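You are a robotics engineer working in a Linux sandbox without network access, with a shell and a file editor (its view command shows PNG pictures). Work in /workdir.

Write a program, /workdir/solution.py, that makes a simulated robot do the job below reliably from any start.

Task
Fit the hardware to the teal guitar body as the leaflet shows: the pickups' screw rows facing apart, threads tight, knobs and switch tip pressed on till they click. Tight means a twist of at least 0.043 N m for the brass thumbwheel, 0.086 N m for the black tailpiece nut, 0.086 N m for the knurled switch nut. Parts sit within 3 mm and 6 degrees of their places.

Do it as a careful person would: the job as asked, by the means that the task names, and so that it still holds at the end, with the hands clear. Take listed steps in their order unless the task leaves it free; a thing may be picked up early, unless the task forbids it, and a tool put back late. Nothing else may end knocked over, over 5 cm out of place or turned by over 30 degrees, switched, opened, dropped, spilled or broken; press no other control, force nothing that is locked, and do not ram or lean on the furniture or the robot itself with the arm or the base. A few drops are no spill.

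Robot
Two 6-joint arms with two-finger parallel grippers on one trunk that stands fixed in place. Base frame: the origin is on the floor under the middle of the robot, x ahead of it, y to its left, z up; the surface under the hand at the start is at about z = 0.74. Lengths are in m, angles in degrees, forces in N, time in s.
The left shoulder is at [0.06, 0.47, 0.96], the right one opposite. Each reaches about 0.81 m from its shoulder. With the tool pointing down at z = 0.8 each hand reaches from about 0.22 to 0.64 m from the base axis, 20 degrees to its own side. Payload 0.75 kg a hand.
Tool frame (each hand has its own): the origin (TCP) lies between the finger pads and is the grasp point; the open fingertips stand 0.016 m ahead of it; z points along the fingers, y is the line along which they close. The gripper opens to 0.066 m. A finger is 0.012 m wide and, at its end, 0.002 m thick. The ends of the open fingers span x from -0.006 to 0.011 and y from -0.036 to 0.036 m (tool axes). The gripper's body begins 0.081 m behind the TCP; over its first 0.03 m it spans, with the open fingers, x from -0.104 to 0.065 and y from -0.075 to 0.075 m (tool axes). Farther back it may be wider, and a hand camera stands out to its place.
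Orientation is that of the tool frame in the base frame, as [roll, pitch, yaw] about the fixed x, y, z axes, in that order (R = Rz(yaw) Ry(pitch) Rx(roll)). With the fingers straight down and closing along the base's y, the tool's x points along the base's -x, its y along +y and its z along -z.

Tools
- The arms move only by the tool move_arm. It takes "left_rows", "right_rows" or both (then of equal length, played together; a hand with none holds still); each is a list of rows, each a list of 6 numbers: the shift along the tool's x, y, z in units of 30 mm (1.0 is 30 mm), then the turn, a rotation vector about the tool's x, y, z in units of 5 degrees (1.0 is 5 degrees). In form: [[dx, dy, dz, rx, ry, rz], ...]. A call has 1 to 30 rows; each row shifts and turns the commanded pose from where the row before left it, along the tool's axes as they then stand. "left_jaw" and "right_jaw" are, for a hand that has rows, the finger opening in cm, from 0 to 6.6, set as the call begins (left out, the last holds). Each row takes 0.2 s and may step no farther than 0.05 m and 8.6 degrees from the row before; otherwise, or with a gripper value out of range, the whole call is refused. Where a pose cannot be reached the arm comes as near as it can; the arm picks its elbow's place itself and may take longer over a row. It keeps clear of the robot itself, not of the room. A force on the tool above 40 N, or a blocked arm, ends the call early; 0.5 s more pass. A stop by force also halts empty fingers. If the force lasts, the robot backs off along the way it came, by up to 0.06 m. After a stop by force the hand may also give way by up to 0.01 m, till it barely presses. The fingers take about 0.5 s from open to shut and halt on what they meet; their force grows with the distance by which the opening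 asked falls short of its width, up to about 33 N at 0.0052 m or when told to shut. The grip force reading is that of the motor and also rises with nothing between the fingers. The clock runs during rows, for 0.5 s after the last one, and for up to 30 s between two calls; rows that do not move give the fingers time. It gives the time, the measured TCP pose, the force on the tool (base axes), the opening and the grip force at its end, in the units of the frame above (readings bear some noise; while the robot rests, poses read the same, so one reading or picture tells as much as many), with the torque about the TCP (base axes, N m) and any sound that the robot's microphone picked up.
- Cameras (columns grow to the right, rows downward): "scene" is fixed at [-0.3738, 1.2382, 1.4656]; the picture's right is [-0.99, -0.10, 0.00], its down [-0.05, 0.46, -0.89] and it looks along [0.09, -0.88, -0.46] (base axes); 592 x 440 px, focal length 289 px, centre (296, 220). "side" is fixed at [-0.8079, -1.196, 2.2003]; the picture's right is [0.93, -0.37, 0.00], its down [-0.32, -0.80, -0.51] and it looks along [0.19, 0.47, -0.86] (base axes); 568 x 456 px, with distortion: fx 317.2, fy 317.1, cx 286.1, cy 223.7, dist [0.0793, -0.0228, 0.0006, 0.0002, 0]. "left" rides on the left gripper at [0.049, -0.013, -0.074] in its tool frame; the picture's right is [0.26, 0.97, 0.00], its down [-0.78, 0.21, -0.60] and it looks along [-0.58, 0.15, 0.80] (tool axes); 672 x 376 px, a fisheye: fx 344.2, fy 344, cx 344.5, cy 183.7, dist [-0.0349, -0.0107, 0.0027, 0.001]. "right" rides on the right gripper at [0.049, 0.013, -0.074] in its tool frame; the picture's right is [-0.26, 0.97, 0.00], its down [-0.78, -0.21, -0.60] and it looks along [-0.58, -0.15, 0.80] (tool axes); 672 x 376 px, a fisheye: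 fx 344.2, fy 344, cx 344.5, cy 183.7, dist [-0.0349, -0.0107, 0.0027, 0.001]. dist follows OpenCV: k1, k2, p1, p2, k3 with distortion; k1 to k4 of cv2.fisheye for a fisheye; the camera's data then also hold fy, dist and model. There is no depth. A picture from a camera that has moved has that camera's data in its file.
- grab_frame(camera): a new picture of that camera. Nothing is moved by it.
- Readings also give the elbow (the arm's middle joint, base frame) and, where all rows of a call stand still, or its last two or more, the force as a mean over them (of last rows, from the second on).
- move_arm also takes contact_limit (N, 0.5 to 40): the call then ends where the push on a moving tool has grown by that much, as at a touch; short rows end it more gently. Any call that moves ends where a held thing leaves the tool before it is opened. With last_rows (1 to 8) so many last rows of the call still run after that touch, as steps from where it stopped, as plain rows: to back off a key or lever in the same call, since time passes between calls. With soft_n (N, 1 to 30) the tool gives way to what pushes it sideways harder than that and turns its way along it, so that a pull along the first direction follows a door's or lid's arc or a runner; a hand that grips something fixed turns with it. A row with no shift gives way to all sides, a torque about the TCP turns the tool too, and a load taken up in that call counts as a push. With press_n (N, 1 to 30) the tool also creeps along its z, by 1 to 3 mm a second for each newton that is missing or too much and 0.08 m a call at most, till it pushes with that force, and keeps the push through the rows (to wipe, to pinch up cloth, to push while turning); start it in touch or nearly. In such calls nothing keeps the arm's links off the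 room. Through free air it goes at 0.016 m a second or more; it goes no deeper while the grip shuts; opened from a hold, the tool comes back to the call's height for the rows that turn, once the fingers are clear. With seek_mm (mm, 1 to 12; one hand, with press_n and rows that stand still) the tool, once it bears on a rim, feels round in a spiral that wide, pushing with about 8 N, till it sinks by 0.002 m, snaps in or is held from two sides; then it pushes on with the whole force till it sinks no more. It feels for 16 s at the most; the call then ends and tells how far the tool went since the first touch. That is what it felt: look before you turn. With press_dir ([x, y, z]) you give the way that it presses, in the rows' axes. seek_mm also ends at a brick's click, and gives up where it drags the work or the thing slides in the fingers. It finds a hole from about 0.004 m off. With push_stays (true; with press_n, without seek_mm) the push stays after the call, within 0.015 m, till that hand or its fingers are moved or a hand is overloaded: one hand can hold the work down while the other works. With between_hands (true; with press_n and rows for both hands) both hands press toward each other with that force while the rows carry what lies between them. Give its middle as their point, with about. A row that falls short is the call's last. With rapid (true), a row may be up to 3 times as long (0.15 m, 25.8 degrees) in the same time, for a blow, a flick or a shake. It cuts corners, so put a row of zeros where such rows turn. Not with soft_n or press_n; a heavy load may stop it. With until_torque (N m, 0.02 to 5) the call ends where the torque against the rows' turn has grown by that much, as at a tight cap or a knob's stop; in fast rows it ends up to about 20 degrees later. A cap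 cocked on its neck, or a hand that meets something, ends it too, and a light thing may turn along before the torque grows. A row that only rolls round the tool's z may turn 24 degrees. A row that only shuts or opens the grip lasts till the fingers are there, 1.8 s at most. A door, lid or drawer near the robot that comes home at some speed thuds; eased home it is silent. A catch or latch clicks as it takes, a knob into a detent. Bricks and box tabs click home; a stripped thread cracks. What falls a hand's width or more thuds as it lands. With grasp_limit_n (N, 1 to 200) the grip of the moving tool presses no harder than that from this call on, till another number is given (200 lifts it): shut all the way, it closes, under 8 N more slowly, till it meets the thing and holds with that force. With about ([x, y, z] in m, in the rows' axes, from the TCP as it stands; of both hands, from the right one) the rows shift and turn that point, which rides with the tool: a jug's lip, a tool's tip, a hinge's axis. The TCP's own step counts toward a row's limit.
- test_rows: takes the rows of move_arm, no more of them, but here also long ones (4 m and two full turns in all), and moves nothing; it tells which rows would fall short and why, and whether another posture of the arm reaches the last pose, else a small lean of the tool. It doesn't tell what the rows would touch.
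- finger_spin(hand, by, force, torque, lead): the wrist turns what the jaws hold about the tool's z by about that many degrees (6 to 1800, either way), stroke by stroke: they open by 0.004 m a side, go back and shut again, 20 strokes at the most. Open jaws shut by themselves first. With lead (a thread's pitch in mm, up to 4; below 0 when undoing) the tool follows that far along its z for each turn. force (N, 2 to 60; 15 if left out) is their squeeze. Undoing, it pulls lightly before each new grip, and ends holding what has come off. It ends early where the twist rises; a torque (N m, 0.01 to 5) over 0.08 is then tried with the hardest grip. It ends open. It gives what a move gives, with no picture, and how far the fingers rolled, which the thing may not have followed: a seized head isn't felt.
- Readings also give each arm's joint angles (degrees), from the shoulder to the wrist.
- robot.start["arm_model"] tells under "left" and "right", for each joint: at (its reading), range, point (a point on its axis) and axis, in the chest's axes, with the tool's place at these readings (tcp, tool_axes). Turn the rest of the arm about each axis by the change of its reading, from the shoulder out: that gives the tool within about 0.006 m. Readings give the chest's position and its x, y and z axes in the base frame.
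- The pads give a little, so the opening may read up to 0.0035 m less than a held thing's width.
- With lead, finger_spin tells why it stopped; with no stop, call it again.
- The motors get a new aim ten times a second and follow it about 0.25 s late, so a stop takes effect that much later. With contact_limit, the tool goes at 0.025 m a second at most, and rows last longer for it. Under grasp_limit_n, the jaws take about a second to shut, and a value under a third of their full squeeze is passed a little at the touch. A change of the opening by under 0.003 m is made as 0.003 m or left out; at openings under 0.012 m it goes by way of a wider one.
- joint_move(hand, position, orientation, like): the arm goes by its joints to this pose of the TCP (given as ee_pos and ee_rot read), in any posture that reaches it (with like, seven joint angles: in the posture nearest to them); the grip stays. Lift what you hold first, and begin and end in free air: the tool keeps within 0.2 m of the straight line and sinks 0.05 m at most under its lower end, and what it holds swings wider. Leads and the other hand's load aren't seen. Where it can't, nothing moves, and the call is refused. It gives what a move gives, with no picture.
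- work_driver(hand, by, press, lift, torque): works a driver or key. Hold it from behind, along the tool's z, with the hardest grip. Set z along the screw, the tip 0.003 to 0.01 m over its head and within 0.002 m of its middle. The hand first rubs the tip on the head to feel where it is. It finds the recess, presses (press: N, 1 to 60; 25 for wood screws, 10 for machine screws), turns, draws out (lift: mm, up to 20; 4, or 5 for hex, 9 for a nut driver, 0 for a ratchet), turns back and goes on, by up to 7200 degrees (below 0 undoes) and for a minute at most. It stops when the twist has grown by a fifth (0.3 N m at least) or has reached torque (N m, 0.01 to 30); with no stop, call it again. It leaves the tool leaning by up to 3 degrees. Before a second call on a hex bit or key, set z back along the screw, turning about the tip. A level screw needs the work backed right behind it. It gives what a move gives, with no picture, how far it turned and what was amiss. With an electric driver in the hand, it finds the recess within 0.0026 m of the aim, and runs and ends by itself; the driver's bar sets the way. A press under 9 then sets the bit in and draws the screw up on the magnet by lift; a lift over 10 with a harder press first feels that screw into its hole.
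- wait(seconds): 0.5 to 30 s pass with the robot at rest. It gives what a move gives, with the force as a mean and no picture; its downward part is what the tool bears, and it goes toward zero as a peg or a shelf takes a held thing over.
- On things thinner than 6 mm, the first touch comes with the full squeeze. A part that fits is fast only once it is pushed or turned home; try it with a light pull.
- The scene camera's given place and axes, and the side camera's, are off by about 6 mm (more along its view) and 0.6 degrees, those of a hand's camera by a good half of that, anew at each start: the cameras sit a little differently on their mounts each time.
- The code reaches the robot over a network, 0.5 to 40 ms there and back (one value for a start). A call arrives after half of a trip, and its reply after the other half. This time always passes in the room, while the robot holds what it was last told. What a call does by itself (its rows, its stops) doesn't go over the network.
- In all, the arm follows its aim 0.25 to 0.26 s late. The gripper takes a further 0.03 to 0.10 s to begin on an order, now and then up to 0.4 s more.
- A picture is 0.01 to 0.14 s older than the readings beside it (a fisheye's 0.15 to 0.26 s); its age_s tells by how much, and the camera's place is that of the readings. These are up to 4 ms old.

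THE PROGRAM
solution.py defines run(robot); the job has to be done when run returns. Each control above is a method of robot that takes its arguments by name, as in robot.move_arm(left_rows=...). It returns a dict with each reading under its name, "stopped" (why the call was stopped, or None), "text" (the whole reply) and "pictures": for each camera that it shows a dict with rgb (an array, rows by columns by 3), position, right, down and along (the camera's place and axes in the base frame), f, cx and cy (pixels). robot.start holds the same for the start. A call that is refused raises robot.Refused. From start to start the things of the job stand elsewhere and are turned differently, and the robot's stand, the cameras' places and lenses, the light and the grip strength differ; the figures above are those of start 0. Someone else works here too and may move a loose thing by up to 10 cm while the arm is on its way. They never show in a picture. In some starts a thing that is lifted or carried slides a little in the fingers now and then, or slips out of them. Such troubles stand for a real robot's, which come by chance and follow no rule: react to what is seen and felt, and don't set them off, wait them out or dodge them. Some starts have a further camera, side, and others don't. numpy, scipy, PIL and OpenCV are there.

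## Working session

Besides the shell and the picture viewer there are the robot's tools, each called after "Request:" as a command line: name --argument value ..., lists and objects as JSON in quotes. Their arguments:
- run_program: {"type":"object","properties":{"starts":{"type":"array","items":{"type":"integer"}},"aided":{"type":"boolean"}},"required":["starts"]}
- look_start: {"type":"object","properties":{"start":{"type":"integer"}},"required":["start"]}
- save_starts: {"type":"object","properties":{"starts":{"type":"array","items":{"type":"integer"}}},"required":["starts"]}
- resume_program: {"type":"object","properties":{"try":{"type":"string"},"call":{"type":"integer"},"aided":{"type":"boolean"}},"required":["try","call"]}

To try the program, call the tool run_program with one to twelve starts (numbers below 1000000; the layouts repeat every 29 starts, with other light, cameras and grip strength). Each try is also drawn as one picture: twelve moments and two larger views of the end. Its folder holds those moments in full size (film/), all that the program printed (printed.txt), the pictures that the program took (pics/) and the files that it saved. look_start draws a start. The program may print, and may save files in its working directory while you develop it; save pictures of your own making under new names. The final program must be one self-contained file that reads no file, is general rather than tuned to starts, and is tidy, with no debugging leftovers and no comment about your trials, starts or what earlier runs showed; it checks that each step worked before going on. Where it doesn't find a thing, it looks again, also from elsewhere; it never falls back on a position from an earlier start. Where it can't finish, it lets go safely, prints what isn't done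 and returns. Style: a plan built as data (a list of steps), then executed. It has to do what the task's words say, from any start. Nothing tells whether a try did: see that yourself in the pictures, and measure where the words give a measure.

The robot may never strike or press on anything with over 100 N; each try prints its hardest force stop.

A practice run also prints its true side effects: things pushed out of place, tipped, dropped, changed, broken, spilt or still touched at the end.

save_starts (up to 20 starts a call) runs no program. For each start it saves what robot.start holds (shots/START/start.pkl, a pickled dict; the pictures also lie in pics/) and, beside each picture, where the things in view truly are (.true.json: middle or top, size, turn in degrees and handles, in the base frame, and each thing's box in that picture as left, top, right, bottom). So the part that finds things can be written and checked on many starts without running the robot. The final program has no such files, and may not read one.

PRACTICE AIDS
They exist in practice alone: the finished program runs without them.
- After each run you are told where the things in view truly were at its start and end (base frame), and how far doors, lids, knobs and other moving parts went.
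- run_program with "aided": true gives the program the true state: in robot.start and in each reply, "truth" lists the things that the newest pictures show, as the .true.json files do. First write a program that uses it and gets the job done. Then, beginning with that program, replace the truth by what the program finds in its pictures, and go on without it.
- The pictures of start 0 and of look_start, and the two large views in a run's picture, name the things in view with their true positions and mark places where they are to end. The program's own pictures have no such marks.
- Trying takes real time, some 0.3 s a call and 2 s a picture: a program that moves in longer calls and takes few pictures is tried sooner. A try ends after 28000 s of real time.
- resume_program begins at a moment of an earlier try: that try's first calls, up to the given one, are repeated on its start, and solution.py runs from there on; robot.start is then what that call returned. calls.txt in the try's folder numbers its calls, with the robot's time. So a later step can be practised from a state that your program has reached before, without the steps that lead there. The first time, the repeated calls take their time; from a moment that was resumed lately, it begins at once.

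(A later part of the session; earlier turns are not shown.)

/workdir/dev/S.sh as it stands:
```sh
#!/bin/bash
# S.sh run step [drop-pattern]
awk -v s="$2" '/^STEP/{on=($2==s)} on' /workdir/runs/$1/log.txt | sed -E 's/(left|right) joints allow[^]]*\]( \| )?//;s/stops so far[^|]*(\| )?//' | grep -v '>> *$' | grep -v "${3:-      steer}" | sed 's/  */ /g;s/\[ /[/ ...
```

```bash
cd /workdir && cat dev/src/i_hands.py dev/src/g_plan.py
```

```text
# ---------------------------------------------------------------- handling

class Handler(Workshop):
    """Picks parts up, carries them and puts them down. Places are poses in the body's frame."""

    def inspect(self, arm, thing, tool):
        """Looks at a part from a little behind a pose of the tool; returns the part's pose as this arm sees it."""
        arm.travel(arm.within_reach(tool @ shift(x=15, z=-55)), jaw=OPEN, rest=1)
        picture = self.look(arm)
        if thing.aboard:
            self.locate_body(picture, thing.pose[:3, 3])
        found = fit_lying(self.view_of(picture, thing), thing.kind, thing.pose, (20, 14, 8, 5, 3, 2), thing.sure)
        note('inspect', picture, thing.kind, thing.pose, found)  # dev
        if found.quality < 0.5:
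            self.misses.append(Thing(thing.kind, thing.pose))
            raise Trouble(f"the {thing.kind.name} is not where it was")
        thing.pose = raised(found.pose, thing.pose[2, 3] - found.pose[2, 3])
        return found.pose

    def pick(self, thing, leg, seen):
        """Takes a part that was seen at a pose; a round one is taken anew if it has slid off the middle of the pads."""
        arm, kind = leg.arm, thing.kind
        tool, relief = seen @ leg.approach, self.relief(thing)
        across = abs(leg.approach[0, 1]) if kind.period else 1.0
        span = (kind.width + 14 * np.sqrt(max(1 - across ** 2, 0))) / across
        gap = next((span + spare for spare in (16, 12) if relief.clearance(raised(tool, 2), span + spare + 4) > 0), span + 8)
        above = tool @ shift(z=kind.grip - kind.height - 5)
        arm.move(above, jaw=gap, step=12)
        arm.settle(above, across=1.5, height=4, tries=2)
        thing.source = inverse(self.body) @ seen
        for attempt in range(3):
            arm.settle(tool, across=1.0, height=0.7, tries=6)
            log('    at', offset(tool, arm.tool), state(arm))  # dev
            if arm.miss(tool)[2] < -2.5:
                raise Trouble(f"the fingers did not get around the {kind.name}")
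            if kind.grip == 0:
                arm.steer(arm.miss(tool) - 1.2 * UP)
            thing.held = thing.taken = shift(*(inverse(arm.tool) @ tool)[:3, 3] * [1, 0, 1]) @ inverse(leg.grasp)
            arm.set_jaw(0, 5)
            log('    shut', offset(tool, arm.tool), state(arm))  # dev
            self.check_grip(arm, thing)
            if kind.period or attempt == 2 or not self.see_held(self.look(arm), thing):
                return
            slid = (thing.held[0, 3] - inverse(leg.grasp)[0, 3]) / np.hypot(*tool[:2, 0])
            if abs(slid) < 2.5:
                return
            tool = pose(np.r_[arm.tool[:2, 3] + slid * unit(tool[:2, 0]), tool[2, 3]], tool[:3, :3])
            arm.set_jaw(kind.width + 8, 3)

    def see_held(self, picture, thing):
        """Finds how a part lies in the fingers; tells whether it was seen there."""
        found = fit_held(picture, thing.kind, picture.tool @ thing.taken)
        note('in hand', picture, thing.kind, picture.tool @ thing.taken, found, picture.tool)  # dev
        if found.quality > 0.4:
            thing.held = inverse(picture.tool) @ found.pose
        return found.quality > 0.4

    def gripping(self, arm, kind):
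        return kind.width - 5 < arm.gap < kind.width + 4

    def check_grip(self, arm, thing):
        if not self.gripping(arm, thing.kind):
            raise Trouble(f"the {thing.kind.name} is not in the fingers")

    def hang(self, thing):
        return max(apply(thing.held, thing.kind.corners)[:, 2].max(), FINGERTIP)

    def hover(self, arm, thing, place, height, host=None):
        """Carries a part to some height over a place, and sees how it lies in the fingers."""
        arm.travel(arm.within_reach(self.holding_at(thing, place, height)), self.hang(thing), rest=1)
        self.check_grip(arm, thing)
        picture = self.look(arm)
        thing.pose = picture.tool @ thing.held
        if place[2, 3] > -30:
            self.locate_body(picture, (self.body @ place)[:3, 3], host)
        return self.see_held(picture, thing)

    def holding_at(self, thing, place, height):
        """The pose of the tool that holds a part at some height over a place."""
        return raised(self.body @ place, height) @ inverse(thing.held)

    def height(self, arm, thing, place):
        return (arm.tool @ thing.held)[2, 3] - (self.body @ place)[2, 3]

    def let_go(self, arm, thing, place):
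        arm.set_jaw(thing.kind.width + 7, 3)
        thing.held, thing.pose, thing.aboard = None, self.body @ place, place[2, 3] > -30

    def back_off(self, arm, thing, proud=0.0):
        """Draws the open fingers off a part, which may stand proud of its place."""
        top = np.vstack(thing.solids)[:, 2].max() + proud
        rise = max(top + 6 - apply(arm.tool, PAD)[:, 2].min(), 3)
        arm.move(arm.within_reach(arm.tool @ shift(z=rise / arm.tool[2, 2])), step=5)

    def put_down(self, arm, thing, place):
        self.hover(arm, thing, place, 12)
        arm.move(arm.within_reach(self.holding_at(thing, place, 4)), step=6)
        arm.settle(self.holding_at(thing, place, -0.5), across=3, height=0.8, tries=3)
        log('    put', offset(self.body @ place, arm.tool @ thing.held), state(arm))  # dev
        self.check_grip(arm, thing)
        landed = pose((arm.tool @ thing.held)[:3, 3] - UP * self.height(arm, thing, place), (self.body @ place)[:3, :3])
        self.let_go(arm, thing, inverse(self.body) @ landed)
        self.back_off(arm, thing)

    def shove(self, arm, start, way, lag):
        """Sets the nearly shut fingers down at a pose and draws them along a way, unless they fall behind by lag."""
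        arm.travel(arm.within_reach(raised(start, 20)), jaw=9)
        arm.settle(start, across=1.5, height=0.7, tries=5)
        for share in np.linspace(0, 1, int(np.linalg.norm(way) / 6) + 2)[1:]:
            goal = shift(*share * way) @ start
            arm.settle(goal, across=2.5, height=1.2, tries=2)
            log('    shove', -arm.miss(goal), state(arm))  # dev
            if np.hypot(*arm.miss(goal)[:2]) > lag:
                break
        arm.move(arm.within_reach(shift(*-4 * unit(way)) @ arm.tool), arm.within_reach(raised(arm.tool, 20)), step=6)

    def fingertip_at(self, arm, point, headings):
        """The easiest pose, of those with some headings, in which the ends of the fingers come down to a point."""
        options = np.array([arm.within_reach(tool_pose(point + FINGERTIP * UP, heading)) for heading in headings])
        tool = options[arm.effort(options).argmin()]
        return shift(*point - np.r_[apply(tool, [3.5, 0, FINGERTIP])[:2], apply(tool, hand_points(9))[:, 2].min()]) @ tool

    def ease_down(self, thing):
        """Where the switch plate leans steeply on a rail, pushes it down until the fingers can get at its middle."""
        arm = self.nearer_arm(thing.pose[:3, 3])
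        self.take_turn(arm)
        for height in (3.5, 1.5, None):
            point = thing.pose[:3, 3]
            seen = self.inspect(arm, thing, arm.within_reach(tool_pose(point + 15 * UP, bearing(point - arm.shoulder))))
            thing.pose = raised(thing.pose, TABLE - np.vstack(thing.solids)[:, 2].min())
            if tilt(seen) < 8:
                return
            downhill = bearing(seen[:2, 2])
            reach = max(RAILS / np.tan(np.radians(tilt(seen))) - thing.kind.radius * seen[2, 2], 0)
            rail = shift(*seen[:2, 3], TABLE) @ turn(z=downhill) @ shift(-reach - 4)
            if tilt(seen) < 19 or height is None:
                return self.things.append(Thing(RAIL, rail))
            start = apply(rail, [reach - 23, 0, RAILS + height + seen[2, 3] - thing.pose[2, 3]])
            self.shove(arm, self.fingertip_at(arm, start, (downhill, downhill + 180)), (23 - reach) * rail[:3, 0], 4)
            thing.pose = rail @ shift(14, 0, 5) @ turn(y=17)

    def draw_near(self, seat):
        """Swings the neck end of the body toward the robot, with the fingers in the neck pocket, until a seat is within easy reach."""
        arm, left = self.arms[1], 60 - self.drawn
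        way = min(1.07 * (np.hypot(*((self.body @ seat)[:3, 3] - arm.shoulder)[:2]) - 598), left)
        if way > 12:
            self.take_turn(arm)
            self.look_at(apply(self.body, [130, 0, 0]), 0)
            start = self.fingertip_at(arm, apply(self.body, [178, -14, -9]), [bearing(self.body[:2, 1])])
            self.drawn += way
            self.shove(arm, start, -(way + 10) * self.body[:3, 1], 7)
            angle = np.degrees((-24 - apply(inverse(self.body), arm.tool[:3, 3])[1]) / 273)
            self.move_body(self.body @ shift(-95) @ turn(z=-max(angle, 0)) @ shift(95))
            self.look_at(apply(self.body, [100, 0, 0]), 0)

    def bring(self, thing, seat, step):
        """Takes a part in the hand that can fit it, if need be by way of spare places; returns the arm and the place."""
        if thing.kind is PLATE and tilt(thing.pose) > 10 and not thing.aboard:
            self.ease_down(thing)
        for _ in range(10):
            leg = route(self.arms, self.relief(thing), self.body, thing, raised(self.body @ seat, step.floor), step.care,
                        self.vacant(thing))
            arm, body, kind = leg.arm, self.body, thing.kind
            log('  leg', arm.name, 'last' if leg.last else 'relay', 'cost %.1f lean %.0f' % (leg.cost, 180 - tilt(leg.start @ leg.approach)), state(arm))  # dev
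            self.take_turn(arm)
            seen = nearest_alike(kind, self.inspect(arm, thing, leg.start @ leg.approach), leg.start)
            if thing.kind is not kind or abs(offset(leg.start, seen)[[0, 1, 5]]).max() > 12 or np.isinf(arm.effort(seen @ leg.approach, 0)):
                continue
            self.pick(thing, leg, seen)
            final = leg.last and not thing.kind.righted
            tools = self.body @ inverse(body) @ leg.ends @ leg.grasp
            costs = efforts(arm, self.relief(thing), tools, thing.kind.width + 5, final * step.care) + leg.extras
            place = inverse(body) @ leg.ends[costs.argmin() if np.isfinite(costs.min()) else leg.end]
            if final:
                return arm, raised(place, -step.floor)
            self.put_down(arm, thing, place)
            if leg.last:
                thing.kind, frame = thing.kind.righted
                thing.pose, thing.sure = thing.pose @ frame, thing.kind.righted is not None
        raise Trouble(f"the {thing.kind.name} could not be brought to its place")

    def free_hand(self, thing=None):
        """Puts a held part back where it was taken from, and lifts the hand clear of everything."""
        arm = self.busy
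        arm.anchor()
        for _ in range(2):
            if thing and thing.held is not None and self.gripping(arm, thing.kind):
                with contextlib.suppress(Trouble):
                    self.put_down(arm, thing, thing.source)
        if thing and thing.held is not None:
            thing.pose, thing.held = arm.tool @ thing.held, None
        if arm.gap < OPEN - 3 and arm.reply[arm.name + "_finger_force"] > 4:
            arm.set_jaw(arm.gap + 9, 3)
        if arm.tool[2, 3] < CRUISE + FINGERTIP - 3:
            arm.move(arm.within_reach(raised(arm.tool, CRUISE + FINGERTIP - arm.tool[2, 3])), step=8)


# ---------------------------------------------------------------- choosing grasps

PAD = np.array([(x, 0, FINGERTIP - back) for back in np.arange(0, 12.1, 0.5) for x in np.linspace(-1.4 - 0.37 * back, 8.3 + 0.21 * back, 12)])
FIXTURES = [apply(at, lathe((width, 0), (width, height)))
            for places, width, height in ((POSTS, 5, 22), (STUDS, 7, 18), (STANDOFFS, 11, 15), ([SWITCH], 13, 23)) for at in places]


def hand_points(gap):
    """Points on the fingers and under the gripper's body that must stay clear."""
    fingers = [(x, side * (gap / 2 + y), FINGERTIP - back) for back in (0, 4, 9, 16, 26, 40) for side in (-1, 1)
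               for x in np.linspace(-1.4 - 0.37 * back, 8.3 + 0.21 * back, 3) for y in (0, 2 + 0.43 * back)]
    return np.array(fingers + [(x, y, -72) for x in (-104, -60, 0, 35, 70) for y in (-60, -30, 0, 30, 60)])


class Relief:
    """The height of everything known on the table, cell by cell."""
    PITCH, CORNER, CELLS = 1.5, np.array([0, -800]), (700, 1070)

    def __init__(self, body, things):
        self.heights = np.full(self.CELLS, TABLE, np.float32)
        self.paint(apply(body, prism(BODY_OUTLINE, 0, 0)[:len(BODY_OUTLINE)]), TOP, convex=False)
        for index, mark in enumerate(LANDMARKS):
            self.paint(apply(body, mark[:, :3]), TOP - (0.01 if index < len(NARROW_OPENINGS) else 0.1))
        level = self.heights.copy()
        self.paint(apply(body, prism(ARM_REST, 0, 0)), TOP - 0.1)
        self.heights = np.minimum(self.heights, level)
        solids = [apply(body, solid) for solid in FIXTURES]
        solids += [solid for thing in things for solid in thing.solids]
        for solid in sorted(solids, key=lambda corners: corners[:, 2].max()):
            self.paint(solid, solid[:, 2].max())
        self.flat = [ndimage.distance_transform_edt(abs(self.heights - TOP) < dip) * self.PITCH for dip in (0.005, 0.05)]

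    def paint(self, corners, height, convex=True):
        cells = np.round((corners[:, 1::-1] - self.CORNER[::-1]) / self.PITCH * 8).astype(np.int32)
        cv2.fillPoly(self.heights, [cv2.convexHull(cells) if convex else cells], float(height), shift=3)

    def cells(self, points):
        cells = np.clip(np.round((points[..., :2] - self.CORNER) / self.PITCH).astype(int), 0, np.array(self.CELLS) - 1)
        return cells[..., 0], cells[..., 1]

    def clearance(self, tools, gap, support=0.0):
        """For an array of tool poses, the least height of the hand over what lies under it; it may brush a support of the given height."""
        if tools.size > 32000:
            return np.concatenate([self.clearance(half, gap, support) for half in np.array_split(tools, 2)])
        points = hand_points(gap) @ tools[..., :3, :3].swapaxes(-1, -2) + tools[..., None, :3, 3]
        return (np.maximum(points[..., 2], support) - self.heights[self.cells(points)]).min(-1)

    def room(self, places, kind):
        """For an array of part poses, how far the part stays from anything but the body's flat top; broad parts bridge narrow openings."""
        outline = np.vstack([kind.corners * [share, share, 0] for share in (1, 0.8, 0.6, 0.4, 0.2)])
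        return self.flat[int(kind.width > 35)][self.cells(outline @ places[..., :3, :3].swapaxes(-1, -2) + places[..., None, :3, 3])].min(-1)


def pinch(kind, heading, lean, hold=0.0, axial=False):
    """The tool's pose in the frame of a part that it holds in the middle of its pads, or on its axis."""
    tool = tool_pose((0, 0, 0), heading, lean)
    heights = apply(tool, PAD)[:, 2]
    rise = kind.grip - heights.min()
    x, y, _ = apply(tool, PAD[heights + rise < min(kind.height, kind.grip + 10)].mean(0) * [not axial, 1, 1])
    return shift(-x, hold - y, rise) @ tool


@functools.cache
def grasps(kind, rough):
    """Ways to hold a part: the tool's pose before and after the fingers shut, and the cost.

    Rough ones meet the part askew, so that it squares up between the pads; they only serve to fetch it nearer.
    """
    leans = (0, 7, 14, 21, 28, 35, 42, 48) if rough or kind.righted else (0, 6, 12, 18, 23, 28, 34, 41)
    skews = np.array([-4, -3, -1.5, 0, 1.5, 3, 4]) * (10.5 if kind.width > 30 else 12) if kind.period else (0,)
    askew = itertools.product(skews, (-18, -8, 0, 8, 18)) if rough else [(0, 0)]
    end = min(kind.corners[:, 1].max() - 11, 57)
    holds, ways = kind.holds + (-end, end) * (rough and kind.period == 180), []
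    for heading, lean, hold, (skew, roll) in itertools.product(
            (90, -90) if kind.period == 360 or kind.righted else (90,), sorted({*leans, *(-a for a in leans)}), holds, askew):
        slope = np.sin(np.radians(abs(roll)))
        rise = max(-kind.width / 2 * slope, (kind.width / 2 + 10) * slope + min(1 - kind.grip, 0))
        square = raised(pinch(kind, heading, lean, hold), rise)
        met = shift(y=hold) @ turn(z=skew) @ shift(y=-hold) @ square @ shift(z=FINGERTIP) @ turn(x=roll) @ shift(z=-FINGERTIP)
        ways.append((met, square, ((hold - kind.holds[0]) / 20) ** 2 + abs(skew) / 8 + abs(roll) / 2 + (kind.grip == 0) * (lean / 15) ** 2))
    return [np.array(column) for column in zip(*ways)]


def alike(kind, place, arm):
    """All poses in which a part looks the same as in this one."""
    if kind.period:
        return np.array([place @ turn(z=angle) for angle in np.arange(0, 360, kind.period)])
    start = bearing(place[:3, 3] - arm.shoulder) - bearing(place[:2, 0])
    return np.array([place @ turn(z=start + angle) for angle in range(0, 360, 15)])


def nearest_alike(kind, place, model):
    """Of the poses in which a part looks as at place, the one nearest to model."""
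    angle = bearing((inverse(place) @ model)[:2, 0])
    return place @ turn(z=angle - wrap(angle, kind.period) if kind.period else angle)


def efforts(arm, relief, tools, gap, care=0):
    """The cost of each of an array of tool poses; care tells how much an easy posture and a good view matter."""
    cost = arm.effort(tools)
    able = np.isfinite(cost)
    cost[able] += np.where(relief.clearance(tools[able], gap) < -0.6, np.inf,
                           np.where(relief.clearance(tools[able], gap + 8) < -0.6, 1.5, 0))
    if care:
        sight = np.degrees(np.arccos(np.clip(-tools[..., 2, :3] @ unit(UP * 10 - arm.mount[:3, 3]), -1, 1)))
        cost = care * cost + (np.maximum(sight - 35, 0) / 16) ** 2
    return cost


@dataclass
class Leg:
    """One pick and carry."""
    cost: float
    arm: Arm = None
    start: np.ndarray = None    # the part's pose, among those that look alike
    approach: np.ndarray = None     # the tool's pose in the part's frame before the fingers shut
    grasp: np.ndarray = None        # and after
    ends: np.ndarray = None     # poses at which it may be put
    extras: np.ndarray = None   # what each of them costs later on
    end: int = 0                # the best of them
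    last: bool = True


def best_leg(arms, relief, kind, start, ends_for, extras=0.0, care=0, rough=False):
    """The cheapest way to take a part from start to one of the poses that ends_for(arm) lists."""
    approaches, holds, costs = grasps(kind, rough)
    best = Leg(np.inf)
    for arm in arms:
        starts, ends = alike(kind, start, arm), ends_for(arm)
        first = efforts(arm, relief, starts[:, None] @ approaches, kind.width + 8 + 4 * rough) + costs
        good = np.argsort(first.min(0))[:80]
        good = good[np.isfinite(first.min(0)[good])]
        if len(good) and len(ends):
            later = np.repeat(extras, len(ends) // np.size(extras))
            total = first.min(0)[good] + efforts(arm, relief, ends[:, None] @ holds[good], kind.width + 5, care) + later[:, None]
            end, hold = np.unravel_index(total.argmin(), total.shape)
            if total.min() < best.cost:
                way = good[hold]
                best = Leg(total.min(), arm, starts[first[:, way].argmin()], approaches[way], holds[way], ends, later, end)
    return best


def spare_places(relief, body, kind, vacant):
    """Poses where a part can be put down for a while: on the free, flat part of the body's top, or on vacant spots of the table."""
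    turns = range(0, int(kind.period), 30) if kind.period else (0,)
    places = np.array([body @ shift(x, y) @ turn(z=angle) for x in range(-180, 181, 9) for y in range(-140, 101, 9) for angle in turns])
    room = relief.room(places, kind)
    chosen = []
    for index in np.argsort(-np.minimum(room, 25) + 0.02 * places[:, 0, 3], kind="stable"):
        place = places[index]
        if room[index] < 7 or len(chosen) > 60:
            break
        if all(apart(place, other) > (45 if kind.period else 25) or place[:3, 0] @ other[:3, 0] < 0.99 for other in chosen):
            chosen.append(place)
    return chosen + [shift(*point) @ turn(z=angle) for point in vacant for angle in turns]


def route(arms, relief, body, thing, goal, care, vacant):
    """The next leg on a part's way to a goal: straight there, or to a spare place where it is taken anew."""
    kind = thing.kind
    if kind.righted:
        righted, frame = kind.righted
        places = spare_places(relief, body, righted, vacant)
        onward = np.zeros(len(places))
        if not righted.righted:
            onward = np.minimum([best_leg(arms, relief, righted, place, lambda arm: alike(righted, goal, arm), care=care).cost
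                                 for place in places], 30)
        chosen = np.argsort(onward, kind="stable")[:48 if righted.period else 6]
        options = dict(ends_for=lambda arm: np.vstack([alike(righted, places[index], arm) for index in chosen]) @ inverse(frame),
                       extras=onward[chosen])
    else:
        options = dict(ends_for=lambda arm: alike(kind, goal, arm), care=care)
    direct = best_leg(arms, relief, kind, thing.pose, **options)
    if direct.cost < (16 if kind.righted else 5):
        return direct
    stops = spare_places(relief, body, kind, vacant)
    at_stops = functools.cache(lambda arm: np.array([place for stop in stops for place in alike(kind, stop, arm)]))
    extras = np.array([best_leg(arms, relief, kind, stop, **options).cost for stop in stops]) + (8 if thing.aboard else 3)
    for hops, rough in ((1, False), (2, False), (1, True)):
        if hops > 1:
            extras = np.minimum(extras, [best_leg(arms, relief, kind, stop, at_stops, extras).cost + 8 for stop in stops])
        detour = best_leg(arms, relief, kind, thing.pose, at_stops, extras, rough=rough)
        detour.last = False
        if np.isfinite(min(direct.cost, detour.cost)):
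            return min(direct, detour, key=lambda leg: leg.cost)
    raise Trouble(f"no arm can bring the {kind.name} to its place")
```

```bash
cd /workdir && ls runs | tail -40; dev/S.sh 027_start88 18 | head -150
```

```text
020_start0
020_start1
020_start2
020_start3
020_start4
020_start5
021_start0
022_start1
023_start0
023_start14
023_start18
023_start2
023_start3
023_start7
024_start29
024_start32
024_start34
024_start36
024_start43
024_start47
024_start48
024_start55
025_start58
025_start60
025_start61
025_start62
025_start64
025_start65
025_start69
025_start77
025_start84
026_start7
027_start105
027_start106
027_start107
027_start113
027_start87
027_start88
027_start90
027_start94
STEP 18 switch nut t202
 leg right last cost 8.0 lean 18 t202 #126 gap 66.0 ff 0 F [20. 17. -1.] 
 inspect p43 switch nut [0.1 0.4 -1.7 -0. 0.1 -0.] 67/55
 at [-0.37 -0.3 -0.37 0.09 0.07 0.24] t215 #136 gap 35.0 ff 0 F [-5. -1. 1.] 
 shut [-0.48 -0.19 0.29 0.08 -0.03 0.21] t217 #137 gap 17.4 ff 26 F [23. 5. 1.] 
 in hand p44 switch nut [-1.5 -0.1 0.2 0. 0.3 -0.] 66/54
 body [-0.79 -0.16 -0.34 -0.02 0.01 0.18] 79 83
 in hand p45 switch nut [-1.3 -0. -0.3 0. 0.1 -0.] 73/53
 over [0.13 0.12 10.8 -0.16 0.2 0.04] t226 #144 gap 16.7 ff 26 F [-12. -9. -1.] 
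 in [-0.13 0.17 6.55 0.45 0.12 0.02] t227 #145 gap 17.0 ff 26 F [8. 4. 3.] 
 down [-0.05 0.49 6.25 0.54 0.21 0.06] t230 #148 gap 16.7 ff 26 F [9. 6. 9.] 
 turned [0.2 0.16 6.55 0.49 0.1 -20.84] t232 #150 gap 16.7 ff 26 F [-19. -19. -6.] 
 pulled [0.55 1.92 7.16 0.82 0.13 -21.01] t233 #151 gap 16.7 ff 26 F [16. 14. -18.] 
 strokes -156 156 lean 2 rise 2.5 leeway 2.4
 stroke 332 [0.13 -0.29 -2.71] 0.07 t250 #160 gap 16.7 ff 25 F [-22. -17. 0.] 
 stroke 643 [0.05 0.03 0.22] -0.01 t260 #164 gap 16.7 ff 26 F [-10. -8. 0.] 
 stroke 954 [-1.03 -1.13 -2.33] 0.04 t270 #166 gap 16.7 ff 26 F [12. 10. 5.] 
 stroke 1265 [-0.56 -0.7 -1.84] 0.08 t282 #168 gap 16.7 ff 26 F [19. 15. 6.] 
 stroke 1576 [0.32 0.81 -0.35] 0.06 t293 #172 gap 16.7 ff 26 F [7. 7. 4.] 
 stroke 1888 [-0.25 0.03 -1.77] 0.02 t309 #177 gap 16.7 ff 26 F [0. -2. 1.] 
 strokes -156 156 lean 2 rise 0 leeway 2.4
 #189 >> stopped in row 13 (right hand): the torque grew by the amount asked
 stroke 2193 T [-0.14 1.7 1.39] 0.01 t335 #190 gap 16.7 ff 26 F [5. 5. -0.] 
 #192 >> stopped in row 10 (right hand): the torque grew by the amount asked
 stroke 2227 T [2.18 -1.39 1.73] -0.05 t344 #193 gap 16.7 ff 26 F [-6. -4. 0.] 
 #196 >> stopped in row 9 (right hand): the held thing left the tool
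 stroke 2227 [6.06 -2.08 0.26] -0.0 t350 #197 gap 0.0 ff 21 F [14. 12. 1.] 

TROUBLE the switch nut is not on its thread t350 #197 gap 0.0 ff 21 F [14. 12. 1.] 
 body [1.18 -2.33 1.09 -0.07 0.05 -1.44] 43 43
 body [0.53 0.01 0.82 -0.08 0.03 0.08] 105 106
 relocated p47 switch nut [0.3 -0.6 0.9 0.1 0.2 -0.] 142/120
 strokes -156 156 lean 0 rise 2.5 leeway 2.4
 #212 >> stopped in row 6 (right hand): the torque grew by the amount asked
 stroke 4 T [0.35 0.16 -1.12] -0.04 t375 #213 gap 17.0 ff 26 F [7. 7. 1.] 
 strokes -156 156 lean 0 rise 0 leeway 2.4
 #219 >> stopped in row 7 (right hand): the torque grew by the amount asked
 stroke 40 T [-2.09 -1.55 -2.12] -0.11 t390 #220 gap 16.7 ff 26 F [14. 12. 5.] 
 #222 >> stopped in row 5 (right hand): the torque grew by the amount asked
 stroke 41 T [-0.25 -0.39 -2.51] 0.0 t395 #223 gap 16.7 ff 26 F [8. 6. 0.] 
 #226 >> stopped in row 6 (right hand): the torque grew by the amount asked
 stroke 41 T [4.79 -2.91 -0.48] -0.01 t400 #227 gap 0.0 ff 20 F [4. 1. -2.] 

TROUBLE the switch nut is not on its thread t400 #227 gap 0.0 ff 20 F [4. 1. -2.] 
 body [1.95 -3.71 -0.31 -0.06 -0.12 -1.71] 116 117
 body [0.31 0.36 -0.24 -0.03 0. -0.12] 44 44
 relocated p49 switch nut [-0.1 0.3 -0.2 0.5 1.3 -0.] 119/109
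 strokes -156 156 lean 0 rise 2.5 leeway 2.4
 #241 >> stopped in row 6 (right hand): the torque grew by the amount asked
 stroke 1 T [1.95 0.78 -0.35] -0.01 t422 #242 gap 16.7 ff 26 F [1. 2. -0.] 
 strokes -156 156 lean 0 rise 0 leeway 2.4
 #251 >> stopped in row 5 (right hand): the torque grew by the amount asked
 stroke 1 T [0.86 0.52 -0.37] 0.0 t438 #252 gap 16.7 ff 26 F [3. 2. -1.] 
 #254 >> stopped in row 6 (right hand): the torque grew by the amount asked
 #255 >> stopped in row 1 (right hand): the held thing left the tool
 stroke 1 T [6.34 -1.44 0.29] -0.02 t442 #255 gap 0.0 ff 21 F [14. 10. 1.] 

TROUBLE the switch nut is not on its thread t442 #255 gap 0.0 ff 21 F [14. 10. 1.] 
 body [1.75 -2.33 0.22 -0.06 0.03 -1.] 48 48
 body [0.41 0.04 0.56 -0.08 0.04 0.] 104 106
 relocated p51 switch nut [-1. 0.6 -0.5 4.2 6.3 -0.1] 114/116
 strokes -156 156 lean 0 rise 2.5 leeway 2.4
 #271 >> stopped in row 6 (right hand): the torque grew by the amount asked
 stroke 1 T [0.19 0.14 -0.7] -0.0 t468 #272 gap 16.7 ff 27 F [4. 2. -0.] 
 strokes -156 156 lean 0 rise 0 leeway 2.4
 #281 >> stopped in row 6 (right hand): the torque grew by the amount asked
 stroke 5 T [0.88 0.17 -1.24] -0.05 t485 #282 gap 16.7 ff 26 F [-5. -5. 0.] 
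 #284 >> stopped in row 6 (right hand): the torque grew by the amount asked
 stroke 5 T [5.51 -2.76 -0.34] -0.04 t490 #285 gap 0.0 ff 20 F [0. -2. -4.] 

TROUBLE the switch nut is not on its thread t490 #285 gap 0.0 ff 20 F [0. -2. -4.] 
 body [2.53 -3.38 -0.21 -0.06 -0.12 -1.45] 120 121
 body [0.41 0.1 -0.21 -0.04 0. -0.13] 44 44
 relocated p53 switch nut [-0.6 2. -1.2 14.2 3.1 0.5] 110/109
 strokes -156 156 lean 0 rise 2.5 leeway 2.4
 #297 >> stopped in row 6 (right hand): the torque grew by the amount asked
 stroke 4 T [-0.91 0.4 -1.04] 0.11 t509 #298 gap 16.7 ff 26 F [11. 8. 2.] 
 strokes -156 156 lean 0 rise 0 leeway 2.4
 #308 >> stopped in row 6 (right hand): the torque grew by the amount asked
 stroke 4 T [4.6 -1.45 -0.02] 0.0 t528 #309 gap 0.0 ff 21 F [-1. -3. -2.] 

TROUBLE the switch nut is not on its thread t528 #309 gap 0.0 ff 21 F [-1. -3. -2.] 
 body [1.97 -3.33 0.34 -0.05 0.02 -1.43] 41 41
 body [-0.03 0. 0.13 -0.1 0.01 0.02] 112 114
 relocated p55 switch nut [-1.6 0.6 -1.2 4.4 10.2 -0.3] 119/117
 strokes -156 156 lean 0 rise 2.5 leeway 2.4
 #321 >> stopped in row 7 (right hand): the torque grew by the amount asked
 stroke 6 T [1.01 0. -1.11] 0.02 t552 #322 gap 16.7 ff 26 F [10. 8. 1.] 
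 strokes -156 156 lean 0 rise 0 leeway 2.4
 #328 >> stopped in row 7 (right hand): the torque grew by the amount asked
 stroke 6 T [8.64 -1.95 -0.32] -0.01 t566 #329 gap 0.0 ff 20 F [5. 1. -0.] 

TROUBLE the switch nut is not on its thread t566 #329 gap 0.0 ff 20 F [5. 1. -0.] 
 body [1.78 -1.65 0.33 -0.06 0.02 -0.94] 51 51
 body [-0. 0. 0. 0. 0. 0.] 0 0
 relocated p57 switch nut [1.4 0.4 -1.3 2.6 -12.2 0.3] 124/116
 strokes -156 156 lean 0 rise 2.5 leeway 2.4
 #342 >> stopped in row 7 (right hand): the torque grew by the amount asked
 stroke 0 T [5.76 -4.29 0.27] -0.04 t590 #343 gap 0.0 ff 20 F [6. 1. 1.] 
 strokes -156 156 lean 0 rise 0 leeway 2.4
 #352 >> stopped in row 7 (right hand): the held thing left the tool
 stroke 0 [4.29 -1.12 0.23] -0.01 t607 #353 gap 0.0 ff 21 F [8. 7. 2.] 

TROUBLE the switch nut is not on its thread t607 #353 gap 0.0 ff 21 F [8. 7. 2.] 
 body [2.58 -3.76 0.13 -0.05 0.01 -1.62] 46 46
 body [0.33 -0.26 0.34 -0.1 0.05 0.06] 114 115
 relocated p59 switch nut [-0.3 0.8 -1. 6.7 0.2 -0.1] 141/116
 strokes -156 156 lean 0 rise 2.5 leeway 2.4
 #366 >> stopped in row 7 (right hand): the torque grew by the amount asked
 stroke 0 T [5.82 -3.65 0.01] -0.06 t630 #367 gap 0.0 ff 20 F [10. 4. -1.] 
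 strokes -156 156 lean 0 rise 0 leeway 2.4
 stroke 0 [1.95 2.26 2.26] 0.03 t647 #375 gap 0.0 ff 20 F [0. -0. 3.] 

TROUBLE the switch nut is not on its thread t647 #375 gap 0.0 ff 20 F [0. -0. 3.] 
 body [2.87 -4.01 0.14 -0.05 0.01 -1.61] 47 47
 body [-0.35 0.06 0.05 -0.13 0.02 -0.15] 120 120
 relocated p61 switch nut [0. 0.2 -2. 3.3 -3.2 -0.2] 142/115
 strokes -156 156 lean 0 rise 2.5 leeway 2.4
 #389 >> stopped in row 18 (right hand): the held thing left the tool
 stroke 0 [-4.32 6.9 2.33] -0.04 t677 #390 gap 0.0 ff 21 F [6. 5. 1.] 
 strokes -156 156 lean 0 rise 0 leeway 2.4
 #399 >> stopped in row 7 (right hand): the torque grew by the amount asked
 stroke 10 T [3.36 0.88 0.4] -0.05 t693 #400 gap 16.7 ff 26 F [14. 11. 2.] 
 #403 >> stopped in row 7 (right hand): the torque grew by the amount asked
 stroke 21 T [-1.17 0.2 1.35] 0.04 t698 #404 gap 16.7 ff 26 F [4. 4. 0.] 
 #406 >> stopped in row 7 (right hand): the torque grew by the amount asked
 stroke 31 T [-1.38 0.3 1.24] 0.02 t703 #407 gap 16.7 ff 26 F [-0. -1. -0.] 
 body [-0.4 0.47 -1.07 -0.18 -0.15 0.21] 146 151
 released p62 switch nut [0.1 0.1 -1.3 0.6 -0.3 0.] 68/54
 truth [([147.0, 95.0, 5.0], [2, 9], -57.0, 0)]
== saved 18 call 411
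```

```bash
cd /workdir && cat dev/src/e_parts.py; cat dev/hooks.py
```

```text
# ---------------------------------------------------------------- the parts
# A part's frame lies in the middle of its underside; the fingers close along its x.

def softened(polygon, reach):
    share = np.linspace(0, 1, 5)[:, None]
    return np.vstack([b + reach * (unit(a - b) * (1 - share) ** 2 + unit(c - b) * share ** 2)
                      for a, b, c in zip(np.roll(polygon, 1, 0), polygon, np.roll(polygon, -1, 0))])


def bores(diameter, z, centres=((0, 0),)):
    return np.vstack([rim(disc(diameter) + centre, z, 1.2, hole=True) for centre in centres])


def underside(edges):
    return edges * [1, 1, 1, -1, -1, -1, 1, 1, -1]


def ears(diameter, distance, z):
    arc = rim(disc(diameter), z, 1.2)
    return np.vstack([carried(turn(z=angle) @ shift(y=distance), arc[arc[:, 1] > -3]) for angle in (0, 180)])


@dataclass(eq=False)
class Kind:
    name: str
    colour: str         # the look of the part as a whole
    features: list      # (look, edges) or (look, corners of a convex solid)
    solids: list        # convex solids that make up the part
    width: float        # between the pads
    grip: float         # height of the fingertips over the underside
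    period: float = 0   # turn after which it is the same again; 0 if it is round
    holds: tuple = (0,)     # where along y it may be held
    face: np.ndarray = None     # corners of what shows its colour from above, if not its first feature
    hollow: np.ndarray = None   # outline of a wide opening through it
    righted: tuple = None   # for a fallen part: its kind when it has been turned up once, and that kind's frame in this one
    credit: float = 1.0     # less where its edges would fit the standing part too

    def __post_init__(self):
        self.face = self.features[0][1][:, :3] if self.face is None else self.face

    def edges(self, where, picture):
        eye = picture.camera[:3, 3]
        shapes = [(look, carried(where, shape)) for look, shape in self.features]
        return [(look, outline_of(shape, eye, 0.008) if shape.shape[1] == 3 else shape[(unit(eye - shape[:, :3]) * shape[:, 6:]).sum(1) > 0.25])
                for look, shape in shapes]

    @property
    def corners(self):
        return np.vstack(self.solids)

    @property
    def height(self):
        return self.corners[:, 2].max()

    @property
    def radius(self):
        return np.hypot(*self.corners[:, :2].T).max()


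RAILS = 8.0     # the height of the strips of wood that the thin parts lie on
SCREWS = [(9.5, 10.4 * k) for k in np.arange(6) - 2.5]
SHAFTS = [(0, 38.0 * k) for k in np.arange(4) - 1.5]
GUARD_OUTLINE = softened(np.array([(-29.5, -63.9), (10.5, -54.4), (22.6, 6.3), (26.4, 56.8), (3.9, 57.4), (-29.5, 44.3)]), 6) + [3, 0]
GUARD_HOLES = [(-2.5, -39.1), (13.6, 36.5)]
SADDLES = np.vstack([rim(rounded(9.5, 8.6, 0.3, 1) + [0, 10.24 * k], 10.5, 2.6, hole=True) for k in np.arange(6) - 2.5])
KNOB_SHAPE = lathe((19, 0), (19, 14), (17, 16.3), (12, 18.2), (3, 19))
TIP_SHAPE = lathe((9.9, 0), (11.4, 5), (11.4, 13.7), (6.6, 17.9))

PICKUP = Kind("pickup", "pale", [("pale", rim(rounded(36.6, 68.6, 3.2), 23.4, 2)), ("bright", bores(5.9, 23.5, SCREWS))],
              [prism(rounded(38, 70, 4), 0, 24)], 38, 15, 360, (0, -10, 10))
RING = Kind("pickup ring", "pale", [("bright", rim(rounded(49.4, 81.3, 4.2), 8, 2)), ("bright", rim(rounded(38.8, 70.8, 2), 8, 2, hole=True))],
            [prism(rounded(49.4, 81.3, 4.2), 0, 8)], 49.4, 2.5, 180, (0, -10, 10), hollow=rounded(38.8, 70.8, 2))
BRIDGE = Kind("bridge", "mixed", [("pale", ears(13.4, 37, 10.5)), ("bright", bores(5.1, 10.5, [(0, -37), (0, 37)])),
                                  ("bright", SADDLES[abs(SADDLES[:, 0]) > 2.5])],
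              [prism(rounded(13.6, 87.6, 6.8), 0, 10.5), prism(rounded(6, 62, 1), 10, 14)], 12.6, 3, 180, (0, -10, 10))
TAILPIECE = Kind("tailpiece", "pale", [("pale", ears(18.4, 41, 7.5)), ("bright", bores(6.7, 7.5, [(0, -41), (0, 41)]))],
                 [prism(rounded(19, 101, 9.5), 0, 7.5), prism(rounded(17, 61, 1), 7, 14)], 16, 3, 180, (0, -10, 10))
PANEL = Kind("control panel", "pale", [("bright", rim(rounded(34, 158, 17, 12), 18, 3))]
             + [("gold", lathe((5.8, 22), (5.8, 31), (4.8, 31.5)) + [*at, 0]) for at in SHAFTS],
             [prism(rounded(34, 158, 17), 15, 18), prism(rounded(22, 136, 11), 0, 15)]
             + [lathe((10, 18), (6, 31.5)) + [*at, 0] for at in SHAFTS], 34, 13, 180, (0, -19, 19, -38, 38))
JACK = Kind("output jack", "pale", [("pale", rim(disc(30), 16.3, 1.5)), ("pale", rim(disc(14.2), 25.5, 1.2)), ("bright", bores(6.1, 25.5))],
            [lathe((30, 14), (30, 16.3)), lathe((15, 0), (15, 25.5))], 30, 11)
WHEEL = Kind("thumbwheel", "gold", [("gold", lathe((20.4, 3.3), (20.4, 8))), ("any", rim(disc(20.6), 8, 1.5)), ("gold", bores(4.8, 8))],
             [lathe((21, 0), (21, 8))], 20.6, 2.5)
CAP_NUT = Kind("tailpiece nut", "black", [("black", lathe((17.8, 0), (17.8, 11.5), (13.5, 13.5)))], [lathe((18, 0), (18, 13.5))], 17.8, 5)
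KNOB = Kind("knob", "pale", [("chrome", lathe((18.4, 14.5), (17, 16.3), (12, 18.2), (3, 19))), ("any", KNOB_SHAPE)], [KNOB_SHAPE], 19, 5,
            face=lathe((16.6, 14.5), (13, 17.6)))
GUARD = Kind("pickguard", "black", [("black", prism(GUARD_OUTLINE, 0, 3)), ("bright", bores(5.2, 3, GUARD_HOLES))],
             [prism(GUARD_OUTLINE, 0, 3)], 53, -1, 360, (14,))
PLATE = Kind("switch plate", "pale", [("bright", rim(disc(33.7), 2, 1.5)), ("bright", bores(12.9, 2))], [lathe((34, 0), (34, 2))], 33.7, 0, hollow=disc(12.9))
SWITCH_NUT = Kind("switch nut", "pale", [("any", lathe((18.6, 0), (18.6, 7))), ("any", bores(12.2, 7))], [lathe((19, 0), (19, 7))], 18.6, 2,
                  face=lathe((18.2, 7)), hollow=disc(12.2))
TIP = Kind("switch tip", "gold", [("gold", TIP_SHAPE)], [TIP_SHAPE], 11.6, 7)
RAIL = Kind("rail", "bare", [], [prism(rounded(10, 90, 1), 0, RAILS)], 10, 0, 180, face=prism(rounded(10, 90, 1), 0, RAILS))
LEAFLET = Kind("leaflet", "pale", [("pale", rim(rounded(14, 422, 1) + [7, 0]))],
               [prism(rounded(200 - x, 428, 1, 1) + [96 + x / 2, 0], 0, 16 + 1.85 * x) for x in range(0, 150, 10)], 14, 0, 360)


def resting(frame, corners):
    return raised(frame, -apply(frame, corners)[:, 2].min())


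def fallen(kind, frame, features, width, grip, period, righted, credit):
    shapes, solids = [(look, carried(frame, shape)) for look, shape in features], [apply(frame, solid) for solid in kind.solids]
    return Kind(kind.name, kind.colour, shapes, solids, width, grip, period, righted=righted, credit=credit)


def toppled(kind, middle, tilts, features, credit=1.0):
    """The kinds of a round part as it stands and as it lies at some tilts; lying, it is held at the height middle of its axis."""
    kinds, last = [kind], np.eye(4)
    for angle in tilts:
        frame = resting(turn(x=angle) @ shift(z=-middle), kind.corners)
        grip = max(apply(frame, middle * UP)[2] - 4.7, 0.5)
        kinds.append(fallen(kind, frame, features, kind.width, grip, 360 * (angle < 180), (kinds[-1], frame @ inverse(last)), credit))
        last = frame
    return kinds


def rolled(kind, features):
    """The kinds of a long part as it stands and as it lies on its flank; it is righted by setting it on its edge, from where it tips back."""
    frame = resting(turn(y=90) @ shift(z=-kind.height / 2), kind.corners)
    on_edge = raised(resting(turn(y=42), kind.corners), 1.5)
    return [kind, fallen(kind, frame, features, kind.height, max(kind.width / 2 - 2, 6), 360, (kind, frame @ inverse(on_edge)), 0.7)]


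ATTITUDES = {kinds[0]: kinds for kinds in (
    toppled(TIP, 9, (90,), [("gold", TIP_SHAPE), ("any", rim(disc(6.6), 17.9, 1.2)), ("any", underside(rim(disc(9.9), 0, 1.8)))]),
    toppled(KNOB, 8, (90,), [("any", KNOB_SHAPE), ("any", underside(rim(disc(18.6), 0, 2))), ("bright", underside(bores(5.5, 0)))]),
    toppled(CAP_NUT, 8, (88,), CAP_NUT.features),
    toppled(JACK, 15.2, (65, 135, 180), [("any", JACK.solids[0]), ("any", underside(rim(disc(15), 0, 1.5))), ("any", rim(disc(14.2), 25.5, 1.5)),
                                         ("bright", bores(6.1, 25.5))], 0.65),
    rolled(BRIDGE, [("any", prism(rounded(12.6, 87, 5), 0, 10.5)), *(("gold", prism(rounded(5, 7.5, 1) + [0, 10.24 * k], 10.5, 14)) for k in np.arange(6) - 2.5)]),
    rolled(TAILPIECE, [("any", TAILPIECE.solids[0]), ("any", prism(rounded(16, 61, 1), 0, 14))]),
    rolled(PICKUP, [("any", prism(rounded(37.4, 69.4, 3.6), 0, 23.6)), ("bright", bores(5.9, 23.5, SCREWS))]),
)}


@dataclass(eq=False)
class Thing:
    kind: Kind
    pose: np.ndarray
    aboard: bool = False    # on the guitar body
    started: bool = False   # on its thread or shaft
    turned: float = 0.0     # how far it has been turned on its thread
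    spins: bool = False     # it turns without getting tight
    clicked: bool = False
    fitted: bool = False
    sure: bool = False      # which way round it lies has been settled from several sides
    held: np.ndarray = None     # its pose in the frame of the tool that holds it
    taken: np.ndarray = None    # the same when the fingers shut
    source: np.ndarray = None   # where it was last picked up, in the body's frame

    @property
    def solids(self):
        return [apply(self.pose, solid) for solid in self.kind.solids]




import pickle,time,os
np.set_printoptions(precision=2,suppress=True,linewidth=200)
TRUTH={};COUNT=[0];LOG=open('log.txt','w',buffering=1);CALLS=[0];LAST=[None]
def key(k): return k.name if not k.righted else key(k.righted[0])+'L'
def log(*a): print(*a,file=LOG)
class Counted:
    def __init__(s,robot): s.r=robot;s.start=robot.start;s.Refused=robot.Refused;LAST[0]=robot.start
    def __getattr__(s,n):
        def f(**k):
            CALLS[0]+=1;r=getattr(s.r,n)(**k);LAST[0]=r
            x=[l for l in r.get('text','').split('\n') if l.strip() and not l.startswith(('t:','left_','right_','chest ','left joints','right joints','stops so far'))]
            if x and n!='grab_frame':log('        #%d >>'%CALLS[0],' | '.join(x)[:260])
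            for t in r.get('truth') or []:TRUTH[t['name'],tuple(t['centre'])]=t
            return r
        return f
def keep(p,tag=''):
    COUNT[0]+=1;arm=p.arm;g=LAST[0];p.n=COUNT[0]
    pickle.dump(dict(pic=g['pictures'][arm.name],truth=g.get('truth'),hand=arm.name,read={k:v for k,v in arm.reply.items() if k not in('pictures','truth')},zero=arm.zero,base=arm.base,mount=arm.mount,tint=arm.tint),open(f'{COUNT[0]:03d}{arm.name[0]}.pkl','wb'))
def state(a):
    r=a.reply;x=''
    return 't%.0f #%d gap %.1f ff %.0f F %s %s'%(r['t'],CALLS[0],a.gap,r[a.name+'_finger_force'],np.round(r[a.name+'_contact_force']),' '.join(x).replace('\n','; ')[:200])
def note(tag,p,kind,T,f,axes=None):
    e=offset(T,f.pose)
    if axes is not None:R=axes[:3,:3].T@T[:3,:3];e=np.r_[R@e[:3],R@e[3:]]
    log('    %s p%d'%(tag,p.n),kind.name,e.round(1),'%d/%d'%(f.matched,f.seen))
    pickle.dump((key(kind),f.pose,p.arm.base.copy()),open(f'{p.n:03d}_{tag[:3]}.fit','wb'))
def truth_of(shop,word):
    T=LAST[0].get('truth') or [];b=[t for t in T if 'body' in t['name']]
    B=shift(b[0]['centre'][0]*1000,b[0]['centre'][1]*1000,TOP)@turn(z=b[0]['yaw']) if b else shop.body
    return [(apply(inverse(B),np.array(t['centre'])*1000).round().tolist(),[round(z*1000-TOP) for z in t['foot_top_z']],t['yaw'],t['tilt']) for t in T if t['name'].endswith(word) and t['centre'][2]>.77]
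KINDS_={key(k):k for k in [*globals().copy().values(),*sum(ATTITUDES.values(),[])] if isinstance(k,Kind)}
def save(shop,name):
    pickle.dump(dict(spots=shop.spots,body=shop.body,calls=CALLS[0],count=COUNT[0],arms=[{k:getattr(a,k) for k in('zero','base','mount','tint','aim','sense')} for a in shop.arms],
        things=[{**t.__dict__,'kind':key(t.kind)} for t in shop.things]),open(f'state_{name}.pk','wb'));log('== saved',name,'call',CALLS[0])
def restore(shop,f):
    d=pickle.load(open(f,'rb'));shop.body=d['body'];shop.spots=d.get('spots',[]);CALLS[0]=d['calls'];COUNT[0]=d['count']
    for a,v in zip(shop.arms,d['arms']):a.__dict__.update(v)
    shop.things=[Thing(**{**t,'kind':KINDS_[t['kind']]}) for t in d['things']]
TRACE=open('trace.txt','w',buffering=1);_send=Arm.send
def traced(self,aims,jaw=None,free=True,**o):
    a0=self.aim;r=_send(self,aims,jaw,free,**o)
    print('#%d'%CALLS[0],self.name[0],len(aims),jaw,{k:v for k,v in o.items() if k!='press_dir'},'from',a0,'to',aims[-1] if len(aims) else '','q',self.joints,'felt',self.felt_aim(),'new',self.aim,'xyz',self.tool[:3,3],'F',np.round(self.reply[self.name+'_contact_force']),file=TRACE)
    return r
Arm.send=traced
```

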